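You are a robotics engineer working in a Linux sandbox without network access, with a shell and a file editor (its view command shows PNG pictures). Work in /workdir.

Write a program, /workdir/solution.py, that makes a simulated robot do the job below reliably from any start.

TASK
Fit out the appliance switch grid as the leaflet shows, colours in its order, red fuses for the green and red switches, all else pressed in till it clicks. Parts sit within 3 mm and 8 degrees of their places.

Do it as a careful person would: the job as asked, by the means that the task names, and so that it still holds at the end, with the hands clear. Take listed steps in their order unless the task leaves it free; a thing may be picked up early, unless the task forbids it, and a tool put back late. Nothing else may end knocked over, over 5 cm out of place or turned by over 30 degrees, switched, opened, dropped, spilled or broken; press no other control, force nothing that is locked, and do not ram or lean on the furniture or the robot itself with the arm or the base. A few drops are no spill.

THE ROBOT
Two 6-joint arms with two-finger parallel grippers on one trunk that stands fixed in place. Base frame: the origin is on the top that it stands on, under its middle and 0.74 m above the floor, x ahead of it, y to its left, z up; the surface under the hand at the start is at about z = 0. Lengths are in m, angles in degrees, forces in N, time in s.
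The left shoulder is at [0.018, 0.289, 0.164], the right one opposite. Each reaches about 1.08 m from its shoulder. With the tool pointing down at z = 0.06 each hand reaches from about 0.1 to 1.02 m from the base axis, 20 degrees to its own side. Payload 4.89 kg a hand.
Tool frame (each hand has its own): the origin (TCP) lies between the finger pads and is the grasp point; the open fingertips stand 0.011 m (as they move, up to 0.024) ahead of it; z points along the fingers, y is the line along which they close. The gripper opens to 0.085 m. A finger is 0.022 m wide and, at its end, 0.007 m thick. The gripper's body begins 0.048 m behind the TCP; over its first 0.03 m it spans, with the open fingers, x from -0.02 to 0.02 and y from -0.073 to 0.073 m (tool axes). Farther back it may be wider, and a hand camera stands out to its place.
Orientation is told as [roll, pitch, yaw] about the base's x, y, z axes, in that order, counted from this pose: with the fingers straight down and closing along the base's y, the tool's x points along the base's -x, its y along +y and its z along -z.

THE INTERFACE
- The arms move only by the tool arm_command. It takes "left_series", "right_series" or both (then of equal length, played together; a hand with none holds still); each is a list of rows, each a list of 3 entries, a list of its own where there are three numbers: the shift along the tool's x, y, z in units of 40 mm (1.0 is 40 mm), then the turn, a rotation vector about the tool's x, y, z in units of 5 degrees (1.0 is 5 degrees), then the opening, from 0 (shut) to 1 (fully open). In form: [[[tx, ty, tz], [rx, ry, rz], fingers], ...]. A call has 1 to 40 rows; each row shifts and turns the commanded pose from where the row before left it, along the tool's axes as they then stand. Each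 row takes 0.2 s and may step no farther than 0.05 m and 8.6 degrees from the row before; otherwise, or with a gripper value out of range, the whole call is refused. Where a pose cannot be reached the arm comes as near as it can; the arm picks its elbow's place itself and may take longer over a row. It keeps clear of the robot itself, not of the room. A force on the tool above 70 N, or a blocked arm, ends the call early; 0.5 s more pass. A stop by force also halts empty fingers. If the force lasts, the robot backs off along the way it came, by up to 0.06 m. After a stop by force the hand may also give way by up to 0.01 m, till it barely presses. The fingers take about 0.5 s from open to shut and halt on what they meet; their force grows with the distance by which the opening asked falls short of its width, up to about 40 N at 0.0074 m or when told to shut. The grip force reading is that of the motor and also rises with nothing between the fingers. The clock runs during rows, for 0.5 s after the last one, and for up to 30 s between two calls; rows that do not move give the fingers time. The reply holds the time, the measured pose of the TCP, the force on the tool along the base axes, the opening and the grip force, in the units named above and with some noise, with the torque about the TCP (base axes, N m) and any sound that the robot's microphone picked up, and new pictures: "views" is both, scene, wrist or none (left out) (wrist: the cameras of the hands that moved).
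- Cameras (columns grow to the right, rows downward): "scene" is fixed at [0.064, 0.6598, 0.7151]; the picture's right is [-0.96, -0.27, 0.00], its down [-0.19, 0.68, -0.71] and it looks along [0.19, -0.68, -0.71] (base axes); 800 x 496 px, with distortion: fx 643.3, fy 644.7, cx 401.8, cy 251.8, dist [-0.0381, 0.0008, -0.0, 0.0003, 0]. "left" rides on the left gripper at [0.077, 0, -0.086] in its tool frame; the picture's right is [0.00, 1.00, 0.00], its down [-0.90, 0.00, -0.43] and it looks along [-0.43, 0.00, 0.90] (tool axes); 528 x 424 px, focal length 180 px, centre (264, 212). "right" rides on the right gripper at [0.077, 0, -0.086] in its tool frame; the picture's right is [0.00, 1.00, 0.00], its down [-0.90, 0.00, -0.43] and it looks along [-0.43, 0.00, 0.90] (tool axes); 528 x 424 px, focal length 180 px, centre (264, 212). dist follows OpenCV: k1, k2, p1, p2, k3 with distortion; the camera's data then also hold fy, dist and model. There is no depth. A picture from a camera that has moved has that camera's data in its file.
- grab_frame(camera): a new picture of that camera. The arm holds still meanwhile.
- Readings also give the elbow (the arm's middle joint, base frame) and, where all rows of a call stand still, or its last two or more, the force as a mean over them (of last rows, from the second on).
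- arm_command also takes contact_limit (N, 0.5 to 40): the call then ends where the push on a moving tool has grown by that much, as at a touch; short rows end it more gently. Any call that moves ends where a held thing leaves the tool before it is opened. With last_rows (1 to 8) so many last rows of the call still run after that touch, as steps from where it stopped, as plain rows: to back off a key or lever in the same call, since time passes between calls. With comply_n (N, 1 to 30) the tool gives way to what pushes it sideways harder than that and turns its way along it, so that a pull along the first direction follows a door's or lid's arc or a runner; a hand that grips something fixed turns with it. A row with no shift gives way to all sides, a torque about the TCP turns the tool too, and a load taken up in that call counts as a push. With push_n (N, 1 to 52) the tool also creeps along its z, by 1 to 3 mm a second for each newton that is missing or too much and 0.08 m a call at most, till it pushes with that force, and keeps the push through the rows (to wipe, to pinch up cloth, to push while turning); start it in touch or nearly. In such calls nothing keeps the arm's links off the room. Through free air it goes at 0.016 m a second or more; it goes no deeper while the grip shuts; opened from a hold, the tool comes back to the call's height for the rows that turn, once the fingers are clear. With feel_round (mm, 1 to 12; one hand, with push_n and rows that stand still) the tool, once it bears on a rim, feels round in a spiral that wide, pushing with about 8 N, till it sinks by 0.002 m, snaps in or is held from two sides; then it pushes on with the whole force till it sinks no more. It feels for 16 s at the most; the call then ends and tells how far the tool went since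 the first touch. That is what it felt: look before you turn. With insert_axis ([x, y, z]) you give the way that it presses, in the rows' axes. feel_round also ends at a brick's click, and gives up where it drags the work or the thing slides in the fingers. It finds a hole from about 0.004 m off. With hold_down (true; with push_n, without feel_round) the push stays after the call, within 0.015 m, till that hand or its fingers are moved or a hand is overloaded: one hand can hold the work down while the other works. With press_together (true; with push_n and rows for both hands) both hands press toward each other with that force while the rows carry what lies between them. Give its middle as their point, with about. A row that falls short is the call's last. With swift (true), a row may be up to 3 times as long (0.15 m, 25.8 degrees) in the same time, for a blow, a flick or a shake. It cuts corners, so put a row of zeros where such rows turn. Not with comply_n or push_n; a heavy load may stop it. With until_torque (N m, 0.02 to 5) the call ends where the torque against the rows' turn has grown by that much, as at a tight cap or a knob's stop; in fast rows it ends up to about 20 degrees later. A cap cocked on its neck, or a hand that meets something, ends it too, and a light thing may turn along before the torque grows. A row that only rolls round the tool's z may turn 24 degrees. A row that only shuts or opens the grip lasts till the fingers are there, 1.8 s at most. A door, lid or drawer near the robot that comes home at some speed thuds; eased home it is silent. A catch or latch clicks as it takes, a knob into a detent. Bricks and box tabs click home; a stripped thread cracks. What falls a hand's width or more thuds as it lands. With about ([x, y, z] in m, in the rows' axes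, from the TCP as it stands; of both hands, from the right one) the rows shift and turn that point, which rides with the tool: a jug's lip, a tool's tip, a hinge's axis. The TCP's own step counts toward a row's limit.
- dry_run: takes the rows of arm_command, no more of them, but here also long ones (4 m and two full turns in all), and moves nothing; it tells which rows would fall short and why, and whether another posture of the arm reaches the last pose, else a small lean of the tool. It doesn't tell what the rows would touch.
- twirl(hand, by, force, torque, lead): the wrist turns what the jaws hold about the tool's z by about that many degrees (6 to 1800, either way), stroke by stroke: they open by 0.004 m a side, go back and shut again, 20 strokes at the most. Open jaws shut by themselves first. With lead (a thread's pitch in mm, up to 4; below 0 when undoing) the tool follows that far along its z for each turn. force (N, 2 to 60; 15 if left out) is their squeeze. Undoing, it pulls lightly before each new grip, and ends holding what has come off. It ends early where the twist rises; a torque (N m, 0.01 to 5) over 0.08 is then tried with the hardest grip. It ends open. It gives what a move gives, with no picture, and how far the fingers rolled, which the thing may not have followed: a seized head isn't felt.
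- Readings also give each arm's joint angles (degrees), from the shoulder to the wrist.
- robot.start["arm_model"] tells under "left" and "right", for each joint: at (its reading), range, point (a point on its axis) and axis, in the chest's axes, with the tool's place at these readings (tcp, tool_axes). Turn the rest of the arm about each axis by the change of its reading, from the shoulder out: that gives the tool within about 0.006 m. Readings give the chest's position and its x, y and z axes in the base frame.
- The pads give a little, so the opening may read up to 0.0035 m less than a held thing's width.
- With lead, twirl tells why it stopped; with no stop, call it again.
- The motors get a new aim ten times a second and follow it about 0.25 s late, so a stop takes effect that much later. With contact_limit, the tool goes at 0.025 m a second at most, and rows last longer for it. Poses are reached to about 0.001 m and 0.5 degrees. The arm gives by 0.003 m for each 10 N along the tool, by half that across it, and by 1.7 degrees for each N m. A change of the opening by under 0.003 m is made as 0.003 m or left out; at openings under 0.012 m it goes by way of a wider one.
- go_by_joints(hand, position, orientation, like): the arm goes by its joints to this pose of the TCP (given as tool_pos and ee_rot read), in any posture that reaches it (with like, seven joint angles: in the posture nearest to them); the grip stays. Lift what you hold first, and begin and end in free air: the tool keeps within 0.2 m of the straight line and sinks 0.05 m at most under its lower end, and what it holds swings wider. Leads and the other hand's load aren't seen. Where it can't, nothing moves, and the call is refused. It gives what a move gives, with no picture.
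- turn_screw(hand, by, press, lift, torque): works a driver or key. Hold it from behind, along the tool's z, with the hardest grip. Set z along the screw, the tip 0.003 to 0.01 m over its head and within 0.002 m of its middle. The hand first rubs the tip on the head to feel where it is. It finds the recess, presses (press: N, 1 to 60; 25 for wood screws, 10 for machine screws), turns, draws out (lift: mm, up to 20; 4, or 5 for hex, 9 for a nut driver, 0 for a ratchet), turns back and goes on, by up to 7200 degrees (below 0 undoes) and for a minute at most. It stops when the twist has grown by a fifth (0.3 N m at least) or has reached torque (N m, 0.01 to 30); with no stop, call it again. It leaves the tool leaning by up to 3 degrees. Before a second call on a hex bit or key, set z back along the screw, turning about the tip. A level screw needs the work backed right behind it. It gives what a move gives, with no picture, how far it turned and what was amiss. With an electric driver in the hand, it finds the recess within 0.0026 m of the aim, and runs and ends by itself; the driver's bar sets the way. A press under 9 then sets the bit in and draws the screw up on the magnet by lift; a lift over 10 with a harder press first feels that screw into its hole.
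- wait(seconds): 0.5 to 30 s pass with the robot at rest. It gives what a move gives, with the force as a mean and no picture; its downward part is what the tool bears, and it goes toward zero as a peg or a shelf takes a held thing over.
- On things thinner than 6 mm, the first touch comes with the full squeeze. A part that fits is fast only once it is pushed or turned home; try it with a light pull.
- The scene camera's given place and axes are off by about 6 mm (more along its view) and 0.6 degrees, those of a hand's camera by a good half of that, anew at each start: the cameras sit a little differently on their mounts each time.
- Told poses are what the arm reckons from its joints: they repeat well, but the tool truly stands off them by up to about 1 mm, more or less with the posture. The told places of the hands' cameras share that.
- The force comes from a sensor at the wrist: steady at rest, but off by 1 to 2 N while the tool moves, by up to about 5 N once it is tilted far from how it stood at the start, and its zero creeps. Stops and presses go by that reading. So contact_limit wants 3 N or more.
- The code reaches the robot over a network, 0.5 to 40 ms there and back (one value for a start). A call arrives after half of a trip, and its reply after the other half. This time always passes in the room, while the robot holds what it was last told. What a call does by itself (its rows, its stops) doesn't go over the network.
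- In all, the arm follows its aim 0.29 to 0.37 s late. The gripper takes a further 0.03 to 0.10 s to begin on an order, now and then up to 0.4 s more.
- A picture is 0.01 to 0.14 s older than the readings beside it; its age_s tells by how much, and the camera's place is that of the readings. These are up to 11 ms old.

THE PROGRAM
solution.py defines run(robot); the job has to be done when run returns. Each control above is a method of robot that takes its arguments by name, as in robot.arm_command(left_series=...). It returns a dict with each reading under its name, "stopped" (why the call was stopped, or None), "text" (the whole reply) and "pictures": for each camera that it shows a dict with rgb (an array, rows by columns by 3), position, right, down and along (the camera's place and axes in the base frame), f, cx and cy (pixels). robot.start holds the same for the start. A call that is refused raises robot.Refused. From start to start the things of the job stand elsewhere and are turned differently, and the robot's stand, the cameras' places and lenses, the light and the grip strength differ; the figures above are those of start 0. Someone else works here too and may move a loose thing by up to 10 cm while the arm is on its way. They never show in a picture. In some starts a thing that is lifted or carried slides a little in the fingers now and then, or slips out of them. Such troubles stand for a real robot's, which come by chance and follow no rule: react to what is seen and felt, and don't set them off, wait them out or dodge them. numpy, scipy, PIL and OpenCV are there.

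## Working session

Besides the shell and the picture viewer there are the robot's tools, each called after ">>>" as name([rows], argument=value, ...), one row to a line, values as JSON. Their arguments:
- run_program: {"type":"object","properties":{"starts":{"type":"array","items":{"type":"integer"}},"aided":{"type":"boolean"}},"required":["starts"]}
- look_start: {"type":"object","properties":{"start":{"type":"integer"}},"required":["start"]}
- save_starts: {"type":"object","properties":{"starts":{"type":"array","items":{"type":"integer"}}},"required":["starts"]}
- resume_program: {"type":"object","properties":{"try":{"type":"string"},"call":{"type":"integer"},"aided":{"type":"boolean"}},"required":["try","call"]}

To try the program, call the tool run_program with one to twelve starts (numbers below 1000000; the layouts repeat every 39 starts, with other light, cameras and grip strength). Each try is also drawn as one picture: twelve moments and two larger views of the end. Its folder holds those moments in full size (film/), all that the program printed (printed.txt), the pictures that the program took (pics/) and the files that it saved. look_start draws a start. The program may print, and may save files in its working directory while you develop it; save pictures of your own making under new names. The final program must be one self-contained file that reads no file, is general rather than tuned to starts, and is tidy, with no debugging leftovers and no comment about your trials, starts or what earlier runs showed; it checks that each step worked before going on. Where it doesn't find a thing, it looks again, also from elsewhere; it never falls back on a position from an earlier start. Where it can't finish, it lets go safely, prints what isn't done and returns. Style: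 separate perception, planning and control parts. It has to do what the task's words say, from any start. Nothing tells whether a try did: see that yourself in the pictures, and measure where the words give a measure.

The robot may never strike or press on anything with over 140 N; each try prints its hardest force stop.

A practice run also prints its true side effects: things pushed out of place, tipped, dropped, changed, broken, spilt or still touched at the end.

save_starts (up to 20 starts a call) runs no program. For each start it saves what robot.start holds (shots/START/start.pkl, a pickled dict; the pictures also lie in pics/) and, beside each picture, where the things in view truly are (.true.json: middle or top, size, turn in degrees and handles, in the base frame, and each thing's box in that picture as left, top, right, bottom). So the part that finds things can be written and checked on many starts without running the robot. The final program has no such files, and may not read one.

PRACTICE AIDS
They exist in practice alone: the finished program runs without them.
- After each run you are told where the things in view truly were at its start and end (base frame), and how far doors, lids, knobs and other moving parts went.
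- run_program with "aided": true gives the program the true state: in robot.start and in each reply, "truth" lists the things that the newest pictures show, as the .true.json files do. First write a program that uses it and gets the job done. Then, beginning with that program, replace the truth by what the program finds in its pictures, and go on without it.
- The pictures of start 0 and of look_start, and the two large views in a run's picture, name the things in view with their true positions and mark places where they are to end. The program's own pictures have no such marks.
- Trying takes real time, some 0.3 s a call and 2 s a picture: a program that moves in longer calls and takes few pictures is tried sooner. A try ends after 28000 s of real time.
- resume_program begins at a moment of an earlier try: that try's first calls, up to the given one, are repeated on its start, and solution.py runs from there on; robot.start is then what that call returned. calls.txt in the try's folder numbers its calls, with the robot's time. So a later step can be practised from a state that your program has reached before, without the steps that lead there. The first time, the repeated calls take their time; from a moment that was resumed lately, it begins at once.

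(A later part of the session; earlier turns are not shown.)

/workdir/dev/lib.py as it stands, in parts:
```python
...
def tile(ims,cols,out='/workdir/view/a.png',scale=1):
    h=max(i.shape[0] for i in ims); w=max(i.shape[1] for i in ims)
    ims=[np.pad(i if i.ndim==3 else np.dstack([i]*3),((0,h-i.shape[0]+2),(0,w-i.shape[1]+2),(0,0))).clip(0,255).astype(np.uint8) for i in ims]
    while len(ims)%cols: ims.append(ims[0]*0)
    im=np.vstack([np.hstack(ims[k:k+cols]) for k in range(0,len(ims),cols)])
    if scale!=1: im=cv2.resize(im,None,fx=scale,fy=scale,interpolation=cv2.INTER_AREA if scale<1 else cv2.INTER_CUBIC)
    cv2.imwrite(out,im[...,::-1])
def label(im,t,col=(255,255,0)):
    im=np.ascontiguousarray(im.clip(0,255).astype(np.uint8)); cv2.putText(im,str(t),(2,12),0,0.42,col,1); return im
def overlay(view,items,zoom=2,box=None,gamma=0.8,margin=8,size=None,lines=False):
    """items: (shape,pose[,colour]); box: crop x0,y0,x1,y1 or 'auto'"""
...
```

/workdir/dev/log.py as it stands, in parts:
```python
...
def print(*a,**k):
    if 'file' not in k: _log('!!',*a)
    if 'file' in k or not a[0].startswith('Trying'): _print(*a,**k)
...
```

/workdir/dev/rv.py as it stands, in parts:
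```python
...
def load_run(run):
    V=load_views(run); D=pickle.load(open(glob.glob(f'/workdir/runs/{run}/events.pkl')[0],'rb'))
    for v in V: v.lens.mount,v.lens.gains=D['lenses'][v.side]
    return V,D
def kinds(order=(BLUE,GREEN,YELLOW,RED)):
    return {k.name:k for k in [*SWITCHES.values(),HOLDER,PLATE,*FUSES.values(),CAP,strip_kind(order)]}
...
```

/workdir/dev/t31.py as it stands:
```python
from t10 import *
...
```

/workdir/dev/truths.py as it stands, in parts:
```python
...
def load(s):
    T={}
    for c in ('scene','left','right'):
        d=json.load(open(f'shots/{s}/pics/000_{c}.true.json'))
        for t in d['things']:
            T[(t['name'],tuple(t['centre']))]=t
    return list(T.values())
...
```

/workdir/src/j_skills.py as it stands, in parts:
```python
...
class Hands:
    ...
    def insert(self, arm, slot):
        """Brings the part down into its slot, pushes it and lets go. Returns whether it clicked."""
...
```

```bash
cd /workdir && cat dev/lib.py dev/rv.py dev/ed.py; cat dev/t30.py dev/t31.py dev/t32.py; ls runs; ls dev
```

```text
import glob,pickle,sys,time,os,json
os.environ.setdefault('OMP_NUM_THREADS','1'); os.environ.setdefault('OPENBLAS_NUM_THREADS','1')
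sys.path.insert(0,'/workdir/dev')
for f in sorted(glob.glob('/workdir/src/*.py')): exec(compile(open(f).read(),f,'exec'))
cv2.setNumThreads(1)
np.set_printoptions(suppress=True,linewidth=200,precision=4)
import truths
def robot_balls(side,joints,gaps):
    out=[MAST]
    for s in SIDES:
        T,l=forward(s,joints[s]); out.append(np.c_[l[0],LINK_RADII][:-3 if s==side else None])
        if s!=side: out.append(placed(T[0],hand_balls(round(gaps[s]*1000))))
    return np.vstack(out)
def load_views(run):
    L=pickle.load(open(glob.glob(f'/workdir/runs/{run}/views.pkl')[0],'rb')); lens={s:Lens() for s in SIDES}
    V=[]
    for d in L:
        if d['picture']['rgb'].ndim<3: d['picture']['rgb']=cv2.imdecode(d['picture']['rgb'],1)
        v=View(d['picture'],d['side'],lens[d['side']],hand_balls(round(d['gaps'][d['side']]*1000))[:-2],robot_balls(d['side'],d['joints'],d['gaps'])); v.log=d; V.append(v)
    return V
def png_views(pattern,mounts=None,gap=85):
    lens={s:Lens() for s in SIDES}; V=[]
    for s,m in (mounts or {}).items(): lens[s].mount=pose(np.array(m[:3])*MM,Rotation.from_rotvec(m[3:],degrees=True).as_matrix())
    for f in sorted(glob.glob(pattern)):
        side=f[:-4].split('_')[-1]
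        if side=='scene': continue
        d=json.load(open(f[:-3]+'json')); d['rgb']=cv2.imread(f)[...,::-1].copy()
        v=View(d,side,lens[side],hand_balls(gap)[:-2],MAST); v.name=f.split('/')[-1][:-4]; V.append(v)
    return V
def tile(ims,cols,out='/workdir/view/a.png',scale=1):
    h=max(i.shape[0] for i in ims); w=max(i.shape[1] for i in ims)
    ims=[np.pad(i if i.ndim==3 else np.dstack([i]*3),((0,h-i.shape[0]+2),(0,w-i.shape[1]+2),(0,0))).clip(0,255).astype(np.uint8) for i in ims]
    while len(ims)%cols: ims.append(ims[0]*0)
    im=np.vstack([np.hstack(ims[k:k+cols]) for k in range(0,len(ims),cols)])
    if scale!=1: im=cv2.resize(im,None,fx=scale,fy=scale,interpolation=cv2.INTER_AREA if scale<1 else cv2.INTER_CUBIC)
    cv2.imwrite(out,im[...,::-1])
def label(im,t,col=(255,255,0)):
    im=np.ascontiguousarray(im.clip(0,255).astype(np.uint8)); cv2.putText(im,str(t),(2,12),0,0.42,col,1); return im
def overlay(view,items,zoom=2,box=None,gamma=0.8,margin=8,size=None,lines=False):
    """items: (shape,pose[,colour]); box: crop x0,y0,x1,y1 or 'auto'"""
    P=[]
    for it in items:
        o=Outline(it[0],view,it[1][None]); p,s,_=o.placed(it[1][None]); ok=view.local(p)[:,2]>0.005
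        P.append((view.project(p[ok]),view.project(p[ok]-s[ok]/2),view.project(p[ok]+s[ok]/2),it[2] if len(it)>2 else (0,255,0)))
    if box=='auto':
        q=P[0][0]; q=q[(q[:,0]>0)&(q[:,0]<528)&(q[:,1]>0)&(q[:,1]<424)]
        if not len(q): return np.zeros((10,10,3))
        box=(max(0,int(q[:,0].min())-margin),max(0,int(q[:,1].min())-margin),min(528,int(q[:,0].max())+margin),min(424,int(q[:,1].max())+margin))
    x0,y0,x1,y1=box or (0,0,528,260)
    if size: zoom=max(1,int(size/max(x1-x0,y1-y0))) if size>=2*max(x1-x0,y1-y0) else size/max(x1-x0,y1-y0)
    im=np.uint8(255*(np.clip(view.rgb*view.lens.gains,0,255)[y0:y1,x0:x1]/255.)**gamma); im=cv2.resize(im,None,fx=zoom,fy=zoom,interpolation=cv2.INTER_CUBIC)
    f=lambda q:tuple(int(v) for v in np.clip(np.round(((q-(x0,y0)+0.5)*zoom-0.5)*16),-1e6,1e6))
    for p,a,b,c in P:
        for q,qa,qb in zip(p,a,b):
            if lines: cv2.line(im,f(qa),f(qb),c,1,cv2.LINE_AA,4)
            else: cv2.circle(im,f(q),10,c,-1,cv2.LINE_AA,4)
    return im
def numbers(T): return np.round(np.r_[T[:3,3]*1000,Rotation.from_matrix(T[:3,:3]).as_rotvec(degrees=True)],2)
def box_truth(s):
    T=truths.load(s%39)
    pl=[t['centre'] for t in T if t['name']=='cover plate']; f=[t['centre'] for t in T if t['name'].endswith(' fuse')]
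    if len(pl)==2: return np.array([pl[0][0]-0.12,(pl[0][1]+pl[1][1])/2])
    c=pl[0] if pl else None
    if c: return np.array([c[0]-0.12,c[1]-0.2 if c[1]>0.1 else c[1]+0.2])
    return np.array([f[0][0]+0.05,max(c[1] for c in f)+0.125])
M14={'left':[1.44,3.22,0.53,-0.18,-0.25,0.01],'right':[0.33,-0.45,-1.02,-0.25,0.21,0.12]}
def survey_data(s,run='015'):
    """calibrated views of a survey run, cached"""
    name=f'{run}_start{s}' if os.path.exists(f'/workdir/runs/{run}_start{s}') else glob.glob(f'/workdir/runs/*_start{s}')[-1].split('/')[-1]
    V=load_views(name); f=f'/workdir/runs/{name}/cache.pkl'
    if not os.path.exists(f):
        B,q=find_board(V[:10]); L,ql=find_leaflet(V[:10],B); balance_white(V[:10],L)
        sh=Shape(box_solids()+board_solids()[:2],5*MM)
        VB=[v for v in V if v.sees(apply(B,np.array([(x,y,.05) for x in(-.05,.05) for y in(-.05,.05)]))).sum()>=3 and np.linalg.norm(v.eye-B[:3,3])<0.45]
        B=calibrate(sh,VB,B); L=levelled(refine(Shape(leaflet_solids(),8*MM),V,L[None],firmness(LEVEL/30*(30,30,1,1,1,30)))[0])
        pickle.dump((B,L,{v.side:(v.lens.mount,v.lens.gains) for v in V}),open(f,'wb'))
    B,L,M=pickle.load(open(f,'rb'))
    for v in V: v.lens.mount,v.lens.gains=M[v.side]; v.layers.clear()
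    return V,B,L
SETS=[78,79,92,93,94,98,99,103,104,115]
from lib import *
def load_run(run):
    V=load_views(run); D=pickle.load(open(glob.glob(f'/workdir/runs/{run}/events.pkl')[0],'rb'))
    for v in V: v.lens.mount,v.lens.gains=D['lenses'][v.side]
    return V,D
def kinds(order=(BLUE,GREEN,YELLOW,RED)):
    return {k.name:k for k in [*SWITCHES.values(),HOLDER,PLATE,*FUSES.values(),CAP,strip_kind(order)]}
def world_of(V,D,which=0):
    e=[e for e in D['events'] if e[0]=='update'][which]; info=e[6]
    W=World(info['board'],info['leaflet'],D['cloth']); order=read_order(V[:60],W.leaflet) or (BLUE,GREEN,YELLOW,RED)
    W.expect([x for st in leaflet_steps(order) for x in st]); K={p.kind.name:p.kind for p in W.lost}
    for n,T in e[5]: W._take_in(K[n],T)
    for s,d in zip(W.slots,info['done']): s.done=d
    return W,K
def show(V,D,pics,K=None,size=260,cols=4,margin=14,both=True):
    K=K or kinds(); ims=[]
    for e in D['events']:
        if e[0] in('held','confirm') and e[2][0] in pics:
            v=V[e[2][0]]; k=K[e[1]]
            a=overlay(v,[(k.shape,e[5]),(k.shape,e[3],(255,0,255))][:1+both],box='auto',size=size,margin=margin)
            ims.append(label(a,f'{e[2][0]} {e[0]} {e[6]:.2f}'))
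    tile(ims,cols)
if __name__=='__main__':
    V,D=load_run(sys.argv[1]); show(V,D,[int(a) for a in sys.argv[2:]])
def sub(p,*pairs):
    p='/workdir/'+p; s=open(p).read()
    for a,b in pairs:
        assert s.count(a)==1,(p,a,s.count(a))
        s=s.replace(a,b)
    open(p,'w').write(s)
def between(p,a,b,new):
    p='/workdir/'+p; s=open(p).read(); i=s.index(a); j=s.index(b,i+1) if b else len(s); open(p,'w').write(s[:i]+new+s[j:])
from rv import *
def trial(kind,views,expected,tool,fingers,doubt):
    views, cover, axes = [view.bared() for view in views], Shape(fingers, 1.0), tool[:3, :3]
    firm, slack, slides = firmness(doubt, axes), firmness(doubt + SLIDING, axes), np.arange(-10, 11, 1.5) * MM
    offsets = grid(slides, [0.0], slides).reshape(-1, 3)
    rotations = np.array([turn(axes[:, 1], angle) @ expected[:3, :3] for angle in range(-32, 33, 8)])
    places = expected[:3, 3] + offsets @ axes.T
    scores = sweep(kind.shape, views, rotations, places, 1.0)
    scores -= np.abs(scores).max() * 10 * np.linalg.norm(offsets, axis=1)
    turns = np.argsort(-scores.max(axis=1))[:4]
    starts = np.vstack([expected[None], pose(places[scores[turns].argmax(axis=1)], rotations[turns])])
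    slid, a = polish(kind, views, starts, cover, slack, expected, favour=0.03)
    stayed, b = polish(kind, views, expected[None], cover, firm)
    f,d=support(kind.shape,views,np.array([stayed,slid]),cover)
    return slid,stayed,a,b,f,d
for run in sys.argv[1:]:
    V,D=load_run(run); K=kinds(read_order(V[:60],[e for e in D['events'] if e[0]=='update'][0][6]['leaflet']))
    for e in D['events']:
        if e[0]!='held': continue
        v=V[e[2][-1]]; tool=e[4]; side=min(SIDES,key=lambda s:np.linalg.norm(forward(s,v.log['joints'][s])[0][0][:3,3]-tool[:3,3]))
        slid,st,a,b,f,d=trial(K[e[1]],[v],e[3],tool,moved(finger_solids(v.log['gaps'][side]),tool),HELD if side==v.side else HELD_BY_OTHER)
        if a>1.15*b+0.02 or b<0.2:
            x=pose_errors(slid,e[3]); print(run[-2:],e[2],e[1],'own' if side==v.side else 'other',f'stay {b:.2f} slid {a:.2f}',f.round(),d.round(),(x[:3]@tool[:3,:3]*1000).round(1),np.degrees(x[3:]@tool[:3,:3]).round(0))
from t10 import *
import resource
mem('import'); V,B,L=survey_data(93); mem(f'views {len(V)}')
find_board(V[:10]); mem('board'); find_leaflet(V[:10],B); mem('leaflet')
W=World(B,L,None); order=read_order(V,L); W.expect([x for st in leaflet_steps(order) for x in st]); mem('order')
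W.cloth=find_cloth(V); mem('cloth'); W.update(V[10:],*W.region(),False); mem('update')
print({(k[0].__name__,k[1]):a.nbytes//1000 for k,a in V[20].layers.items()}, sum(a.nbytes for v in V for a in v.layers.values())//10**6)
from rv import *
def why(S,j):
    j=np.atleast_2d(j); tools,links=forward(S.side,j); hand,radii=apply(tools,S.hand[:,:3]),S.hand[:,3]
    def part(a,b): c=(LINK_OF_BALL>=a)&(LINK_OF_BALL<=b); return links[:,c],LINK_RADII[c]
    body,oh=((b[:,:3],b[:,3]) for b in (S.body,S.other_hand))
    return dict(comf=comfortable(j)*1.,hand_own=ball_distance(hand,radii,*part(0,5))-BODY_SLACK,hand_body=ball_distance(hand,radii,*body)-BODY_SLACK,wrist_own=ball_distance(*part(6,8),*part(0,3))-BODY_SLACK,links_body=ball_distance(*part(2,8),*body)-BODY_SLACK,links_oh=ball_distance(*part(2,8),*oh)-BODY_SLACK,hand_obs=S.obstacles.distance(hand,radii),links_obs=S.obstacles.distance(*part(3,8))-LINK_SLACK)
if __name__=='__main__':
  V,D=load_run('020_start125'); W,K=world_of(V,D); p=[p for p in W.loose if 'yellow' in p.kind.name][0]; print(numbers(p.pose))
  h=p.kind.handling; poses,widths,depths,merits=grips_all_round(h.fitting+h.lifting,h.symmetries); tools=p.pose@poses; ok=tools[:,2,2]<-0.5
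  tools,widths=tools[ok],widths[ok]
  for side in SIDES:
    j=joints_for(side,tools); c=comfortable(j); print(side,len(j),c.sum(),np.isfinite(j).all(1).sum())
    if c.any():
        S=free_space(side,W.obstacles(p),hand_at(0.04)); w=why(S,j[c]); m=np.min([v for k,v in w.items() if k!='comf'],0)
        for i in np.argsort(-m)[:200:40]: print(j[c][i].round(),f'tilt {np.degrees(np.arccos(-tools[c][i,2,2])):.0f}',{k:round(v[i]*1000) for k,v in w.items() if k!='comf'})
  r=np.hypot(*(np.array(VOLUME)[:2,:1]*0).ravel()); top=(W.cloth<0.003).sum(2)
  ims=[V[k].rgb for k in (1,46)]; ims.append(cv2.resize(np.uint8(top*14)[::-1,::-1][:, :100],None,fx=5,fy=5,interpolation=0)); tile(ims,3)
002_start1
004_start0
005_start1
006_start1
007_start1
008_start1
009_start14
010_start14
011_start4
012_start4
013_start14
014_start40
014_start41
014_start42
014_start43
014_start44
014_start45
014_start46
014_start47
014_start48
014_start49
014_start50
014_start51
015_start103
015_start104
015_start106
015_start115
015_start78
015_start79
015_start81
015_start92
015_start93
015_start94
015_start98
015_start99
016_start81
017_start92
018_start92
018_start93
019_start79
019_start92
019_start93
019_start94
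020_start117
020_start118
020_start119
020_start120
020_start121
020_start122
020_start123
020_start124
020_start125
020_start126
arm0.py
ba.py
base.py
e11.py
e12.py
e13.py
e14.py
e15.py
e15b.py
ed.py
exp1.py
fitcol.py
fitcol2.py
found103.pkl
found104.pkl
found115.pkl
found78.pkl
found79.pkl
found92.pkl
found93.pkl
found94.pkl
found98.pkl
gt.pkl
gt.py
kin.py
layout.py
lib.py
log.py
m1.py
m2.py
m3.py
m4.py
m5.py
m6.py
m7.py
m8.py
measure.py
mont.py
ovh.py
rect.py
rv.py
sheet.py
stat.pkl
stats1.py
t1.py
t10.py
t11.py
t12.py
t13.py
t14.py
t2.py
t20.py
t21.py
t22.py
t23.py
t3.py
t30.py
t31.py
t32.py
t4.py
t5.py
t6.py
t7.py
t8.py
t9.py
truths.py
world103.pkl
world104.pkl
world115.pkl
world78.pkl
world79.pkl
world92.pkl
world93.pkl
world94.pkl
world98.pkl
```

```bash
cd /workdir && grep -n '!!' runs/020_start12[0-5]/log.txt | cut -c1-200; cat dev/t10.py dev/t20.py; cat dev/truths.py 2>/dev/null | head -40
```

```text
runs/020_start120/log.txt:113:[256 531s 1128r p80] !! Trying again: there is no free way
runs/020_start120/log.txt:153:[346 732s 1380r p107] !! Trying again: stopped in row 5 (left hand): the held thing left the tool; the commanded pose is now the measured one
runs/020_start120/log.txt:198:[433 901s 1661r p135] !! Trying again: stopped in row 8 (right hand): the held thing left the tool; the commanded pose is now the measured one
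runs/020_start120/log.txt:279:[612 1322s 2271r p200] !! Trying again: the red fuse is not in its place
runs/020_start120/log.txt:327:[693 1551s 2603r p229] !! Trying again: the red fuse is not in its place
runs/020_start120/log.txt:333:[731 1659s 2990r p243] !! Trying again: the red fuse had to be drawn into the open
runs/020_start120/log.txt:349:[825 1886s 3461r p280] !! Trying again: the red fuse does not find its way in
runs/020_start120/log.txt:426:[988 2367s 4661r p336] !! Trying again: the other hand cannot take the fuse cap
runs/020_start120/log.txt:467:[1074 2546s 4891r p362] !! All is fitted.
runs/020_start121/log.txt:334:[525 1084s 2090r p153] !! All is fitted.
runs/020_start122/log.txt:50:[167 315s 885r p62] !! Trying again: the other hand cannot take the yellow switch
runs/020_start122/log.txt:366:[613 1368s 2434r p177] !! All is fitted.
runs/020_start123/log.txt:148:[297 578s 1273r p91] !! Trying again: the fingers did not get the fuse holder
runs/020_start123/log.txt:155:[335 661s 1366r p105] !! Trying again: the fingers did not get the fuse holder
runs/020_start123/log.txt:162:[373 749s 1476r p119] !! Trying again: the fingers did not get the fuse holder
runs/020_start123/log.txt:170:[535 1140s 1963r p194] !! Trying again: the fingers did not get the fuse holder
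runs/020_start123/log.txt:275:[727 1594s 2611r p257] !! Trying again: the red fuse is not in its place
runs/020_start123/log.txt:293:[837 1866s 2915r p305] !! Trying again: the brown fuse is not in its place
runs/020_start123/log.txt:310:[885 1980s 3059r p324] !! Trying again: the red fuse is not in its place
runs/020_start123/log.txt:322:[959 2187s 3402r p355] !! Trying again: the red fuse does not find its way in
runs/020_start123/log.txt:332:[1006 2302s 3538r p370] !! Trying again: the fingers did not get the brown fuse
runs/020_start123/log.txt:340:[1082 2486s 4073r p403] !! Trying again: the fingers did not get the red fuse
runs/020_start123/log.txt:344:[1148 2622s 4575r p435] !! Trying again: the red fuse cannot be reached
runs/020_start123/log.txt:346:[1148 2622s 4626r p435] !! Trying again: the brown fuse cannot be reached
runs/020_start123/log.txt:348:[1148 2622s 4845r p435] !! Trying again: the red fuse cannot be reached
runs/020_start123/log.txt:352:[1156 2673s 5123r p435] !! Trying again: the red fuse had to be drawn into the open
runs/020_start123/log.txt:356:[1222 2802s 5357r p467] !! Trying again: the brown fuse cannot be reached
runs/020_start123/log.txt:361:[1230 2846s 5573r p468] !! Trying again: the fingers did not get the red fuse
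runs/020_start123/log.txt:365:[1298 2980s 5947r p500] !! Trying again: the red fuse cannot be reached
runs/020_start123/log.txt:367:[1298 2980s 5985r p500] !! Trying again: the brown fuse cannot be reached
runs/020_start123/log.txt:369:[1298 2980s 6173r p500] !! Trying again: the red fuse cannot be reached
runs/020_start123/log.txt:373:[1306 3030s 6428r p500] !! Trying again: the red fuse had to be drawn into the open
runs/020_start123/log.txt:377:[1372 3158s 6673r p532] !! Trying again: the brown fuse cannot be reached
runs/020_start123/log.txt:383:[1382 3210s 6934r p533] !! Trying again: the fingers did not get the red fuse
runs/020_start123/log.txt:387:[1448 3339s 7285r p565] !! Trying again: the red fuse cannot be reached
runs/020_start123/log.txt:389:[1448 3339s 7333r p565] !! Trying again: the brown fuse cannot be reached
runs/020_start123/log.txt:391:[1448 3339s 7533r p565] !! Trying again: the red fuse cannot be reached
runs/020_start123/log.txt:395:[1456 3388s 7788r p565] !! Trying again: the red fuse had to be drawn into the open
runs/020_start123/log.txt:399:[1522 3516s 8028r p597] !! Trying again: the brown fuse cannot be reached
runs/020_start123/log.txt:414:[1553 3606s 8218r p603] !! Trying again: the other hand cannot take the red fuse
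runs/020_start123/log.txt:415:[1553 3606s 8218r p603] !! Stopping: the red fuse could not be fitted
runs/020_start123/log.txt:419:[1564 3628s 8255r p603] !! Not fitted: red fuse, brown fuse, red fuse, fuse cap, fuse cap, fuse cap, fuse cap, name strip
runs/020_start124/log.txt:85:[218 421s 1015r p73] !! Trying again: the fingers did not get the fuse holder
runs/020_start124/log.txt:157:[351 723s 1542r p110] !! Trying again: the other hand cannot take the fuse holder
runs/020_start124/log.txt:266:[520 1091s 2089r p158] !! Trying again: the brown fuse is not in its place
runs/020_start124/log.txt:284:[568 1208s 2577r p177] !! Trying again: the brown fuse cannot be reached
runs/020_start124/log.txt:286:[568 1208s 2968r p177] !! Trying again: the brown fuse cannot be reached
runs/020_start124/log.txt:288:[568 1208s 3331r p177] !! Trying again: the brown fuse cannot be reached
runs/020_start124/log.txt:290:[568 1208s 3626r p177] !! Trying again: the brown fuse cannot be reached
runs/020_start124/log.txt:292:[568 1208s 4062r p177] !! Trying again: the brown fuse cannot be reached
runs/020_start124/log.txt:294:[568 1208s 4427r p177] !! Trying again: the brown fuse cannot be reached
runs/020_start124/log.txt:296:[568 1208s 4744r p177] !! Trying again: the brown fuse cannot be reached
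runs/020_start124/log.txt:297:[568 1208s 4744r p177] !! Stopping: the brown fuse could not be fitted
runs/020_start125/log.txt:6:[103 191s 691r p44] !! Trying again: the fingers did not get the blue switch
runs/020_start125/log.txt:31:[164 318s 842r p65] !! Trying again: the yellow switch cannot be reached
runs/020_start125/log.txt:75:[225 453s 1037r p79] !! Trying again: the yellow switch cannot be reached
runs/020_start125/log.txt:77:[225 453s 1045r p79] !! Trying again: the yellow switch cannot be reached
runs/020_start125/log.txt:79:[225 453s 1053r p79] !! Trying again: the yellow switch cannot be reached
runs/020_start125/log.txt:81:[225 453s 1064r p79] !! Trying again: the yellow switch cannot be reached
runs/020_start125/log.txt:83:[225 453s 1079r p79] !! Trying again: the yellow switch cannot be reached
runs/020_start125/log.txt:85:[225 453s 1087r p79] !! Trying again: the yellow switch cannot be reached
runs/020_start125/log.txt:87:[225 453s 1096r p79] !! Trying again: the yellow switch cannot be reached
runs/020_start125/log.txt:88:[225 453s 1096r p79] !! Stopping: the yellow switch could not be fitted
runs/020_start125/log.txt:89:[229 490s 1121r p79] !! Not fitted: yellow switch, fuse holder, fuse holder, fuse holder, fuse holder, cover plate, cover plate, brown fuse, red fuse, brown fuse, red fuse
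from lib import *
def make_world(s,fresh=False):
    V,B,L=survey_data(s); f=f'/workdir/dev/world{s}.pkl'
    W=World(B,L,None); order=read_order(V,L); W.expect([x for st in leaflet_steps(order) for x in st])
    if fresh or not os.path.exists(f):
        W.cloth=find_cloth(V); W.update(V[10:],*W.region(),False)
        pickle.dump((W.cloth,[(p.kind.name,p.pose) for p in W.loose]),open(f,'wb'))
    else:
        W.cloth,P=pickle.load(open(f,'rb')); K={p.kind.name:p.kind for p in W.lost}
        for n,T in P: W._take_in(K[n],T)
    return W,V,order
if __name__=='__main__':
  for s in [int(a) for a in sys.argv[1:] if a.isdigit()]:
    t=time.time(); W,V,order=make_world(s,True); T=truths.load(s%39); txt=''
    for p in W.loose:
        U,k=p.pose,p.kind; e=min(T,key=lambda t:np.linalg.norm(t['centre']-U[:3,3])); d=np.linalg.norm(e['centre']-U[:3,3])*1000; tilt=np.degrees(np.arccos(U[2,2]))
        same=e['name'].split()[-1]==k.name.split()[-1] and e['name'].split()[0]==k.name.split()[0]
        dt=abs(tilt-e.get('tilt',0)); dt=min(dt,180-dt) if 'fuse'==k.name[-4:] or k is PLATE else dt
        if d<25 and not(d<2.5 and same and dt<4): txt+=f' {k.name}(!{d:.0f},{tilt:.0f}/{e.get("tilt")})'
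    print(s,order,f'{time.time()-t:.0f}s','lost',[p.kind.name for p in W.lost],txt,flush=True)
from t10 import *
def sim(s,verbose=False):
    W,V,order=make_world(s); rnd=np.random.default_rng(0); out=[]; T0=time.time()
    for slot in W.slots:
        parts=[p for p in W.loose if p.kind is slot.kind]
        if not parts: out.append('-'); slot.done=True; continue
        part=parts[0]; t=time.time()
        r=plan_pick(W,part,slot,rnd)
        if r is None: out.append('NOPICK:'+slot.kind.name); W.loose.remove(part); slot.done=True; continue
        side,grip=r.side,r.grip; tool=part.pose@r.reach; room=pick_rooms(W.obstacles(part),side,tool[None],grip.width,r.opening)[0]; W.loose.remove(part); txt=f'{side[0]}{room*1000:.0f}'
        tilt=np.degrees(np.arccos(-tool[2,2])); lean=difference(r.reach,grip.pose)[1]
        txt+=f'm{r.merit:.0f}'+(f't{tilt:.0f}' if tilt>8 else '')+(f'L{lean:.0f}' if lean>1 else '')
        if plan_seating(W,slot,side,grip) is None:
            h=plan_handover(W,slot,side,grip,1.5*MM,rnd)
            txt+=('X' if plan_put_down(W,side,np.vstack([placed(inverse(grip.pose),part.kind.balls),hand_at(grip.width)])) is not None else 'XX') if h is None else f'>{hands_apart(grip,[h[0]])[0]*1000:.0f}'
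        dt=time.time()-t
        if r.merit<44 or dt>3 or 'X' in txt or verbose: out.append(f'{slot.kind.name.split()[-1][:3]}:{txt}({dt:.0f}s)')
        slot.done=True
    print(s,' '.join(out),f'{time.time()-T0:.0f}s',flush=True)
if __name__=='__main__':
    for s in sys.argv[1:]: sim(int(s))
import json,glob,sys
def load(s):
    T={}
    for c in ('scene','left','right'):
        d=json.load(open(f'shots/{s}/pics/000_{c}.true.json'))
        for t in d['things']:
            T[(t['name'],tuple(t['centre']))]=t
    return list(T.values())
if __name__=='__main__':
    for s in map(int,sys.argv[1:]):
        print('---',s)
        for t in sorted(load(s),key=lambda t:t['name']):
            print(' ',t['name'],t['centre'],t['size'],t['yaw'],t['tilt'],t['foot_top_z'],{k:v for k,v in t.items() if k not in('name','centre','size','yaw','tilt','foot_top_z','box')} or '')
```

```bash
cd /workdir && sed -n 255,335p runs/020_start123/log.txt | cut -c1-190
```

```text
[710 1552s 2538r p252]   clicked False
[710 1552s 2539r p252]   board d 0.2 0.1 -0.0 -0.0 0.2 -0.0
[710 1552s 2539r p252]   confirm brown fuse 0.55 d 0.1 -0.1 1.7 0.0 -0.2 -0.0
[710 1552s 2545r p252] PICK red fuse left at 190.5 -63.9 24.4 0.0 0.0 -0.3 w 6.3 open 20.3 merit 53 tilt 0
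[713 1563s 2553r p253]   confirm red fuse 0.10 d -1.1 0.7 -0.0 -0.0 -0.0 0.0
[715 1568s 2557r p253]   feel left -0.2 -0.6 -0.2 -0.1 -0.1 -0.1 F -1 0 -1
[716 1570s 2559r p253]   shut 6.4 F -1 0 -1
[717 1572s 2563r p254]   fit_held red fuse 0.45 d -0.3 0.1 -0.4 -0.0 -4.4 -0.0
[717 1572s 2563r p254] INSERT red fuse left 48.0 14.0 63.5 0 grasp -0.0 0.1 28.5 88.1 152.5 3.4
[719 1575s 2568r p255]   fit_held red fuse 0.61 d -0.6 0.2 -1.1 0.0 4.2 -0.0
[720 1577s 2571r p256]   fit_held red fuse 0.41 d -0.1 0.2 -0.4 0.0 3.5 -0.0
[720 1577s 2573r p256]   board d 0.1 0.2 0.4 -0.1 0.2 -0.1
[722 1582s 2579r p256]    text: stopped in row 5 (left hand): touch
[722 1582s 2579r p256]   feel left -0.0 0.1 13.7 0.1 0.1 0.2 F -1 0 0
[723 1588s 2596r p256]    text: the left tool went since the first touch: [0.0018, 0.0024, -0.0115] | stopped in row 5 (left hand): it sank and bears again, or is held from two sides
[723 1588s 2596r p256]   push 10 {'feel_round': 3} went 1.7 2.3 -11.4 -0.2 0.3 -0.3 F -1 0 -0 z 91.8 91.8
[725 1591s 2605r p256]   push 5  went 0.1 -0.1 0.0 -0.0 -0.0 -0.1 F -2 0 -1 z 91.8 91.8
[727 1594s 2609r p257]   clicked False
[727 1594s 2611r p257]   board d -0.1 -0.1 0.2 -0.0 0.2 0.1
[727 1594s 2611r p257]   confirm red fuse 0.41 d -0.0 -0.2 3.6 0.0 -0.2 0.0
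[727 1594s 2611r p257] !! Trying again: the red fuse is not in its place
[735 1614s 2632r p260]   board d -0.2 -0.6 0.6 0.1 0.2 0.0
[759 1661s 2694r p271] update 11 views [ 0.16 -0.06] [0.42 0.2 ] 21s lost ['red fuse'] new []
[819 1799s 2837r p300] update 29 views [ 0.05 -0.33] [0.5  0.45] 34s lost [] new [('red fuse', '228.2 114.1 51.9 76.1 78.4 -65.3')]
[819 1799s 2841r p300] PICK brown fuse left at 190.1 -148.8 24.4 0.0 -0.0 -1.4 w 6.3 open 20.3 merit 53 tilt 0
[824 1840s 2870r p301]   confirm brown fuse 0.23 d -0.5 0.8 -0.0 -0.0 0.0 -0.0
[826 1845s 2874r p301]   feel left -0.4 -0.0 0.1 -0.0 0.1 -0.1 F -1 1 -1
[827 1846s 2877r p301]   shut 6.4 F 0 1 -1
[828 1849s 2882r p302]   fit_held brown fuse 0.39 d -0.4 0.2 -0.4 -0.0 -0.5 -0.0
[828 1849s 2882r p302] INSERT brown fuse left 48.0 -14.0 63.5  grasp -0.5 0.2 28.8 89.8 155.5 0.4
[830 1852s 2887r p303]   fit_held brown fuse 0.53 d -0.6 0.2 -1.0 0.0 2.7 -0.0
[831 1854s 2891r p304]   fit_held brown fuse 0.37 d 0.0 0.1 0.0 0.0 0.0 -0.0
[831 1854s 2892r p304]   board d 0.5 1.3 0.6 0.1 0.1 -0.0
[833 1860s 2901r p304]   feel left 0.2 0.0 0.9 -0.3 0.3 0.1 F -1 -1 2
[835 1863s 2909r p304]   push 5  went -0.2 -0.2 0.0 0.3 -0.2 0.0 F -2 -2 2 z 91.7 91.7
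[837 1866s 2913r p305]   clicked False
[837 1866s 2915r p305]   board d 0.1 -0.1 0.5 0.1 0.1 0.0
[837 1866s 2915r p305]   confirm brown fuse 0.30 d -0.2 -0.2 3.3 -0.1 -0.1 -0.0
[837 1866s 2915r p305] !! Trying again: the brown fuse is not in its place
[845 1883s 2935r p308]   board d -0.7 -1.0 1.2 -0.1 0.3 0.0
[869 1928s 2997r p319] update 11 views [ 0.16 -0.08] [0.42 0.18] 19s lost ['red fuse'] new [('brown fuse', '163.7 -24.2 12.4 125.5 -3.5 125.6')]
[869 1928s 3000r p319] PICK red fuse left at 189.9 -191.5 24.4 0.0 0.0 1.9 w 6.3 open 20.3 merit 53 tilt 0
[872 1954s 3017r p320]   confirm red fuse 0.20 d 0.7 0.2 -0.0 -0.0 -0.0 0.0
[874 1959s 3021r p320]   feel left 0.3 0.5 0.1 -0.0 -0.1 0.1 F -1 0 -1
[875 1961s 3023r p320]   shut 6.4 F -1 1 -1
[876 1963s 3028r p321]   fit_held red fuse 0.50 d -0.2 0.1 -1.0 0.0 4.1 -0.0
[876 1963s 3028r p321] INSERT red fuse left 48.0 -42.0 63.5  grasp -0.6 0.1 28.2 -88.2 -152.8 3.1
[878 1966s 3033r p322]   fit_held red fuse 0.57 d -0.0 0.3 -0.0 0.0 0.0 -0.0
[879 1969s 3037r p323]   fit_held red fuse 0.47 d -0.1 0.1 -0.0 0.0 -0.0 -0.0
[879 1969s 3038r p323]   board d 0.8 1.1 1.0 0.1 0.1 0.0
[881 1974s 3045r p323]   feel left -0.2 0.0 0.8 -0.1 0.0 -0.2 F -2 1 2
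[883 1977s 3053r p323]   push 5  went 0.1 0.0 0.0 0.0 0.0 0.0 F -2 1 2 z 92.2 92.2
[885 1980s 3057r p324]   clicked False
[885 1980s 3058r p324]   board d -0.1 0.0 1.0 0.1 0.1 -0.0
[885 1980s 3059r p324]   confirm red fuse 0.40 d 0.0 -0.1 3.0 -0.1 -0.1 -0.0
[885 1980s 3059r p324] !! Trying again: the red fuse is not in its place
[893 2000s 3079r p327]   board d -0.6 -1.3 0.6 0.1 0.2 -0.0
[917 2050s 3140r p338] update 11 views [ 0.1  -0.02] [0.36 0.24] 18s lost ['red fuse'] new [('red fuse', '290.4 16.2 65.3 42.3 -19.0 127.8')]
[925 2087s 3175r p341]   board d -0.0 -0.1 0.6 0.0 0.2 0.0
[949 2135s 3250r p352] update 11 views [ 0.16 -0.11] [0.42 0.15] 34s lost [] new [('red fuse', '283.8 70.3 70.8 24.0 -126.3 21.9')]
[949 2135s 3352r p352] PICK red fuse left at 283.8 70.3 70.8 24.0 -126.3 21.9 w 6.3 open 20.3 merit 28 tilt 53
[952 2171s 3377r p353]   confirm red fuse 0.46 d 0.9 1.0 -0.0 0.0 -0.1 0.9
[954 2176s 3381r p353]   feel left 0.4 0.3 -0.6 -0.1 -0.1 -0.0 F -2 -3 -3
[955 2177s 3384r p353]   shut 6.4 F -2 -3 -3
[956 2179s 3389r p354]   fit_held red fuse 0.19 d -1.7 -0.0 -2.0 0.0 -5.8 0.0
[956 2179s 3389r p354] INSERT red fuse left 48.0 14.0 63.5 0 grasp -1.4 -0.0 26.5 -0.8 -5.7 15.0
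[958 2185s 3399r p355]   fit_held red fuse 0.40 d -6.1 0.1 -14.6 -0.0 2.3 -0.0
[959 2187s 3402r p355] !! Trying again: the red fuse does not find its way in
[959 2187s 3402r p355] PUTDOWN left
[962 2194s 3414r p355]    text: stopped in row 14 (left hand): touch
[962 2194s 3414r p355]   feel left -0.4 -0.5 22.4 0.1 -0.2 0.1 F -1 0 -0
[972 2216s 3439r p358]   board d -0.0 0.1 0.9 0.0 0.2 -0.0
[996 2264s 3497r p369] update 11 views [ 0.21 -0.28] [ 0.47 -0.02] 7s lost [] new [('red fuse', '339.3 -150.1 15.2 -67.8 70.2 67.6')]
[996 2264s 3506r p369] PICK brown fuse right at 316.6 -30.5 22.7 -2.2 62.2 2.4 w 6.3 open 20.3 merit 29 tilt 39
[1001 2292s 3529r p370]   confirm brown fuse 0.26 d 1.3 -0.8 -0.0 -0.0 0.0 0.4
[1003 2297s 3533r p370]   feel left -0.1 0.2 -0.2 -0.0 -0.3 0.0 F 2 2 1
[1004 2298s 3535r p370]   shut 0.0 F 2 2 1
[1006 2302s 3538r p370] !! Trying again: the fingers did not get the brown fuse
[1012 2313s 3551r p373]   board d 0.2 -0.1 0.5 0.1 0.1 0.0
[1072 2434s 3691r p402] update 29 views [ 0.05 -0.33] [0.5  0.45] 26s lost [] new [('brown fuse', '188.2 -208.3 14.2 4.8 89.9 3.6')]
[1072 2434s 4030r p402] PICK red fuse right at 339.3 -150.8 15.2 -65.0 73.3 69.4 w 6.3 open 9.3 merit 20 tilt 3
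```

```bash
cd /workdir && sed -n 255,350p runs/020_start120/log.txt | cut -c1-170 | grep -v 'board d'
```

```text
[589 1272s 2178r p194]   fit_held brown fuse 0.45 d -0.2 0.0 -0.1 0.0 0.0 0.0
[591 1277s 2188r p194]    text: stopped in row 8 (left hand): touch
[591 1277s 2188r p194]   feel left 0.7 -0.1 9.2 0.1 -0.1 -0.2 F 0 -0 2
[592 1280s 2197r p194]    text: the left tool went since the first touch: [-0.0001, 0.0002, -0.0097] | stopped in row 5 (left hand): it sank and bears again, or is held f
[592 1280s 2197r p194]   push 10 {'feel_round': 3} went -0.2 0.1 -9.9 -0.5 0.5 -0.0 F 0 -1 2 z 92.5 92.5
[594 1283s 2206r p194]   push 5  went 0.1 0.0 -0.1 -0.1 0.0 -0.0 F -0 -0 1 z 92.4 93.2
[596 1286s 2211r p195]   clicked False
[596 1286s 2212r p195]   confirm brown fuse 0.73 d -0.0 -0.0 0.2 0.1 -0.3 0.0
[596 1286s 2216r p195] PICK red fuse left at 240.1 -115.9 24.4 -0.0 0.0 -0.5 w 6.3 open 20.3 merit 53 tilt 0
[599 1295s 2223r p196]   confirm red fuse 0.47 d 0.5 0.0 -0.0 0.0 -0.0 0.0
[601 1300s 2227r p196]   feel left 0.0 -0.5 0.7 -0.0 0.1 0.0 F -0 -1 1
[602 1301s 2229r p196]   shut 6.3 F -0 -1 1
[603 1304s 2234r p197]   fit_held red fuse 0.55 d -0.1 0.1 0.0 0.0 3.2 -0.0
[603 1304s 2234r p197] INSERT red fuse left 48.0 14.0 63.5 0 grasp 0.3 0.1 29.9 -88.6 -153.4 2.5
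[605 1307s 2239r p198]   fit_held red fuse 0.67 d -0.1 0.1 -0.1 -0.0 0.0 0.0
[606 1309s 2243r p199]   fit_held red fuse 0.41 d -0.1 0.1 -0.1 0.0 0.0 -0.0
[608 1316s 2255r p199]   feel left -0.1 -0.2 0.5 -0.2 -0.0 -0.3 F -1 0 4
[610 1319s 2264r p199]   push 5  went 0.0 0.0 0.0 0.0 0.0 0.0 F -1 -0 1 z 92.9 92.9
[612 1322s 2268r p200]   clicked False
[612 1322s 2271r p200]   confirm red fuse 0.31 d 0.0 -0.1 2.7 0.1 -0.3 -0.0
[612 1322s 2271r p200] !! Trying again: the red fuse is not in its place
[644 1388s 2356r p214] update 11 views [ 0.21 -0.11] [0.47 0.15] 23s lost [] new [('red fuse', '333.5 19.7 70.1 143.7 36.9 -66.0')]
[644 1388s 2358r p214] PICK brown fuse left at 240.0 -199.6 24.4 0.0 0.0 0.7 w 6.3 open 20.3 merit 53 tilt 0
[647 1418s 2378r p215]   confirm brown fuse 0.35 d 0.4 -0.0 -0.0 -0.0 -0.0 -0.0
[649 1424s 2382r p215]   feel left 0.1 -0.1 0.3 -0.0 -0.1 -0.1 F 0 -1 1
[650 1425s 2384r p215]   shut 5.9 F -0 -1 1
[651 1428s 2389r p216]   fit_held brown fuse 0.51 d 0.1 -0.1 -0.3 -0.0 5.3 0.0
[651 1428s 2389r p216] INSERT brown fuse left 48.0 -14.0 63.5  grasp 0.2 -0.1 29.2 -87.7 -151.8 4.1
[653 1431s 2394r p217]   fit_held brown fuse 0.51 d -0.1 -0.1 -0.1 0.0 0.0 -0.0
[654 1433s 2397r p218]   fit_held brown fuse 0.43 d -0.1 -0.1 -0.1 -0.0 0.0 0.0
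[656 1439s 2407r p218]   feel left 0.2 -0.1 0.9 -0.1 0.1 -0.1 F -0 -0 1
[658 1442s 2414r p218]   push 5  went 0.0 0.0 0.0 0.0 0.0 0.0 F -0 -1 0 z 92.8 92.8
[660 1445s 2418r p219]   clicked False
[660 1445s 2420r p219]   confirm brown fuse 0.30 d 0.0 -0.0 0.4 0.1 -0.3 -0.0
[660 1445s 2425r p219] PICK red fuse left at 240.5 -241.2 24.4 0.0 0.0 2.2 w 6.3 open 20.3 merit 52 tilt 0
[663 1456s 2433r p220]   confirm red fuse 0.17 d 0.4 0.1 -0.0 -0.0 -0.0 0.0
[665 1461s 2437r p220]   feel left 0.4 0.4 -0.4 0.1 0.1 0.1 F 0 -0 1
[666 1462s 2439r p220]   shut 6.3 F -0 -0 1
[667 1465s 2444r p221]   fit_held red fuse 0.39 d -0.1 -0.1 -0.1 0.0 0.0 -0.0
[667 1465s 2444r p221] INSERT red fuse left 48.0 -42.0 63.5  grasp -0.3 -0.1 28.5 -90.0 -155.9 0.0
[669 1468s 2450r p222]   fit_held red fuse 0.43 d 0.2 -0.0 0.2 -0.0 -0.0 -0.0
[670 1471s 2454r p223]   fit_held red fuse 0.45 d -0.3 -0.2 -0.2 -0.0 -0.0 -0.0
[672 1476s 2462r p223]   feel left -0.1 -0.5 -0.2 0.3 0.1 0.0 F -0 -0 2
[674 1479s 2471r p223]   push 5  went 0.0 0.0 0.0 0.0 -0.1 -0.0 F -0 -1 1 z 91.4 91.4
[676 1482s 2474r p224]   clicked False
[676 1482s 2476r p224]   confirm red fuse 0.55 d -0.0 -0.1 1.7 -0.1 -0.3 -0.0
[676 1482s 2522r p224] PICK red fuse left at 334.0 20.0 70.1 143.8 36.8 -66.0 w 6.3 open 13.3 merit 27 tilt 51
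[679 1519s 2546r p225]   confirm red fuse 0.49 d -0.3 -0.1 0.0 0.0 -0.0 -0.9
[681 1524s 2551r p225]   feel left -0.3 -0.6 0.3 0.2 -0.1 0.1 F -0 -0 -0
[682 1526s 2553r p225]   shut 6.3 F -0 -0 -0
[683 1528s 2558r p226]   fit_held red fuse 0.13 d -0.6 0.2 -1.5 -0.0 1.4 0.0
[683 1528s 2558r p226] INSERT red fuse left 48.0 14.0 63.5 0 grasp -0.5 0.0 28.8 -0.0 0.0 -180.0
[685 1534s 2566r p227]   fit_held red fuse 0.38 d 2.1 0.0 4.2 -0.0 -2.8 -0.0
[686 1536s 2569r p228]   fit_held red fuse 0.36 d -4.3 -0.1 -10.0 -0.0 8.4 0.0
[688 1541s 2578r p228]    text: stopped in row 6 (left hand): touch
[688 1541s 2578r p228]   feel left 0.2 0.5 11.5 -0.1 -0.2 -0.1 F 0 -0 0
[689 1545s 2587r p228]    text: the left tool went since the first touch: [0.0, 0.0033, -0.0093] | stopped in row 5 (left hand): it sank and bears again, or is held from 
[689 1545s 2587r p228]   push 10 {'feel_round': 3} went 0.2 3.2 -9.4 -0.5 0.0 0.0 F 1 -0 2 z 87.4 87.4
[691 1548s 2595r p228]   push 5  went 0.0 0.0 -0.1 0.1 -0.0 0.0 F 0 -0 1 z 87.3 87.4
[693 1551s 2602r p229]   clicked False
[693 1551s 2603r p229]   confirm red fuse 0.09 d 0.1 0.0 -0.1 0.1 -0.3 -0.0
[693 1551s 2603r p229] !! Trying again: the red fuse is not in its place
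[725 1616s 2671r p243] update 11 views [ 0.21 -0.11] [0.47 0.15] 6s lost [] new [('red fuse', '338.6 17.4 64.7 -65.5 -74.4 -73.7')]
[725 1616s 2951r p243] DRAG 338.6 17.4 64.7 -65.5 -74.4 -73.7
[726 1647s 2970r p243]   shut 0.0 F -0 -1 0
[729 1655s 2979r p243]   feel left 0.3 -0.2 1.3 0.1 0.1 -0.2 F -0 1 5
[731 1659s 2990r p243] !! Trying again: the red fuse had to be drawn into the open
[803 1812s 3187r p275] update 29 views [ 0.1  -0.38] [0.54 0.4 ] 18s lost [] new [('red fuse', '345.9 19.8 65.2 -71.5 -66.0 -66.6')]
[803 1812s 3374r p275] PICK red fuse left at 345.9 19.8 65.2 -71.5 -66.0 -66.6 w 6.3 open 20.3 merit 12 tilt 4
[806 1847s 3402r p276]   confirm red fuse 0.53 d 0.5 -0.7 0.0 -0.0 0.0 0.7
[808 1852s 3406r p276]   feel left 0.4 0.8 0.3 -0.1 0.1 0.1 F 0 -1 1
[809 1853s 3408r p276]   shut 5.6 F -0 -1 2
[810 1856s 3412r p277]   fit_held red fuse 0.22 d 0.1 -0.2 0.1 -0.0 -0.0 0.0
[810 1856s 3412r p277] HANDOVER from left
[812 1860s 3419r p278]   fit_held red fuse 0.27 d 0.2 -0.0 0.2 -0.0 -0.0 -0.0
[815 1866s 3429r p279]   fit_held red fuse 0.58 d -0.1 0.1 -0.8 -0.0 -0.5 0.0
[817 1870s 3436r p279]   feel left -0.3 -0.3 0.6 -0.2 0.0 0.1 F 0 -2 4
[818 1872s 3438r p279]    text: stopped in row 1 (left hand): the held thing left the tool
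[818 1872s 3438r p279]   shut 6.3 F 0 -2 4
[820 1874s 3443r p279] INSERT red fuse right 48.0 14.0 63.5 0 grasp 0.4 0.0 30.1 0.0 -0.0 -180.0
[824 1884s 3458r p280]   fit_held red fuse 0.18 d -4.1 -0.1 -9.5 0.0 1.8 -0.0
[825 1886s 3461r p280] !! Trying again: the red fuse does not find its way in
[825 1886s 3461r p280] PUTDOWN right
```

```bash
cd /workdir/dev && cat > t33.py <<'E'
from rv import *
ims=[]
for run,pics in (('020_start123',(252,257,305,324)),('020_start120',(195,200,219,224))):
    V,D=load_run(run); K=kinds()
    for e in D['events']:
        if e[0]=='confirm' and e[2][0] in pics:
            v=V[e[2][0]]; k=K[e[1]]
            a=overlay(v,[(k.shape,e[3],(255,0,255))],box='auto',size=380,margin=16)
            ims.append(label(a,f'{e[2][0]} {e[0]} {e[6]:.2f}'))
    del V
tile(ims,4)
E
python t33.py
```

```text
(no output)
```

View /workdir/view/a.png

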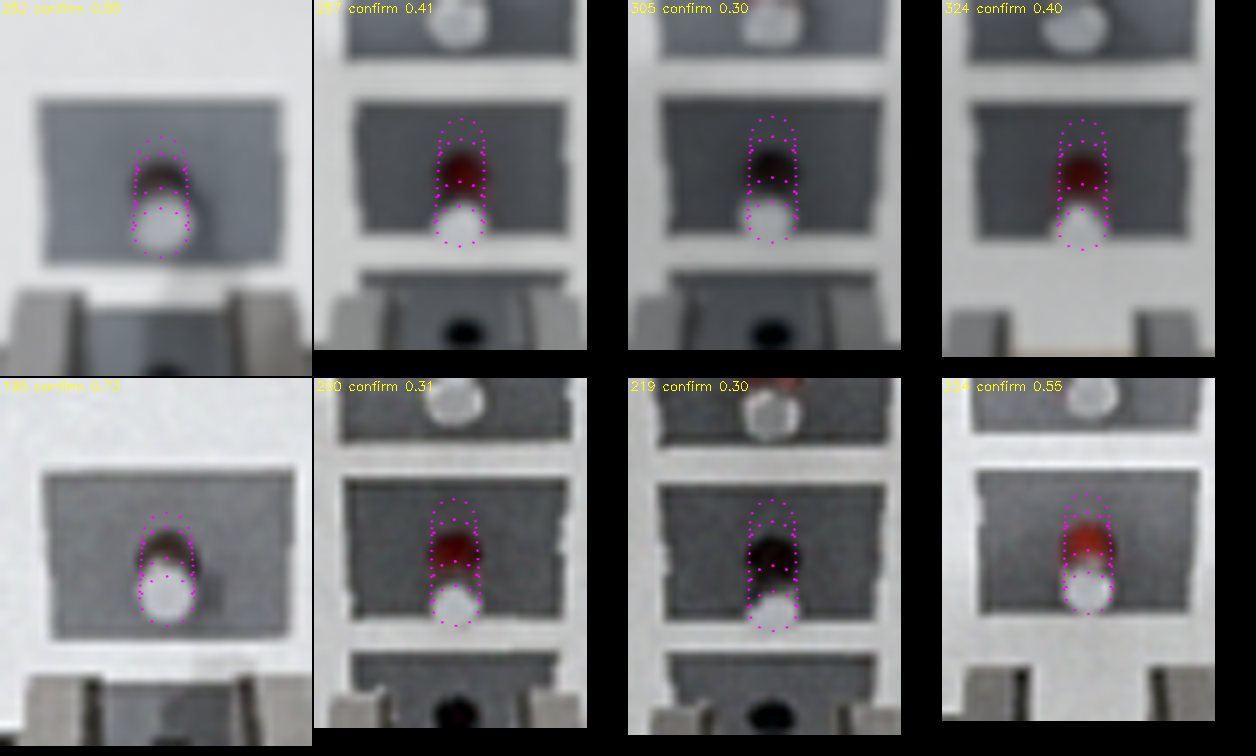

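```bash
cd /workdir/dev && python t32.py; cd /workdir; python - <<'E'
import sys; sys.path.insert(0,'dev')
import truths, numpy as np, glob
print(sorted(int(p.split('/')[-1]) for p in glob.glob('shots/*')))
for s in range(39):
    out=[]
    for t in truths.load(s):
        if not any(k in t['name'] for k in ('switch','holder','cap','fuse','plate','strip')) or 'grid' in t['name']: continue
        x,y,z=t['centre']; d=np.hypot(x-0.06,abs(y)-0.42)
        if d<0.19 or np.hypot(x,y)<0.16: out.append(f"{t['name']}({x*1000:.0f},{y*1000:.0f} d{d*1000:.0f} t{t['tilt']})")
    if out: print(s,*out)
E
```

```text
[ 172.94  379.03   25.84   -7.24 -118.8   127.35]
left 884 16 536
[ 45.  -0. 153. 111. 131. 144.] tilt 56 {'hand_own': -13, 'hand_body': 147, 'wrist_own': 31, 'links_body': 111, 'links_oh': 374, 'hand_obs': -11, 'links_obs': 26}
right 884 396 580
[ 68.  49. 104. 208.  78.  -8.] tilt 56 {'hand_own': 107, 'hand_body': -13, 'wrist_own': 203, 'links_body': 7, 'links_oh': 161, 'hand_obs': -11, 'links_obs': -14}
[ 71.  44.  79. 134.  87. -11.] tilt 11 {'hand_own': 89, 'hand_body': -31, 'wrist_own': 245, 'links_body': 0, 'links_oh': 127, 'hand_obs': -1, 'links_obs': 28}
[ 72.  51.  60. 107.  90. -10.] tilt 4 {'hand_own': 85, 'hand_body': -38, 'wrist_own': 238, 'links_body': -14, 'links_oh': 120, 'hand_obs': 9, 'links_obs': 28}
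[ 72.  47.  70. 128.  88. 169.] tilt 11 {'hand_own': 93, 'hand_body': -41, 'wrist_own': 243, 'links_body': -13, 'links_oh': 121, 'hand_obs': 18, 'links_obs': 28}
[ 71.  46.  83. 154.  85. 170.] tilt 26 {'hand_own': 98, 'hand_body': -43, 'wrist_own': 253, 'links_body': -5, 'links_oh': 135, 'hand_obs': 6, 'links_obs': 28}
[0, 1, 2, 3, 4, 5, 6, 7, 8, 9, 10, 11, 12, 13, 14, 15, 16, 17, 18, 19, 20, 21, 22, 23, 24, 25, 26, 27, 28, 29, 30, 31, 32, 33, 34, 35, 36, 37, 38, 39]
2 fuse holder(176,274 d186 t87)
5 yellow washer switch(206,313 d181 t66)
6 yellow washer switch(209,344 d167 t87)
8 yellow washer switch(173,379 d120 t87)
9 green hood switch(161,266 d184 t87)
10 yellow washer switch(219,319 d188 t95)
18 green hood switch(169,293 d167 t87) yellow washer switch(227,332 d189 t87)
20 fuse cap(182,-294 d175 t88)
23 green hood switch(146,39 d391 t87) yellow washer switch(183,289 d180 t83)
24 fuse holder(196,314 d172 t115)
25 yellow washer switch(208,331 d173 t87)
28 yellow washer switch(187,292 d180 t59) fuse holder(154,19 d412 t87)
30 red hob switch(169,283 d175 t87)
31 green hood switch(156,19 d412 t87)
32 fuse holder(168,286 d172 t87)
33 fuse holder(184,307 d168 t112)
34 fuse cap(121,43 d382 t0) yellow washer switch(195,323 d166 t0) name strip(128,283 d153 t90)
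36 fuse holder(126,2 d423 t87) fuse holder(132,253 d182 t112)
```

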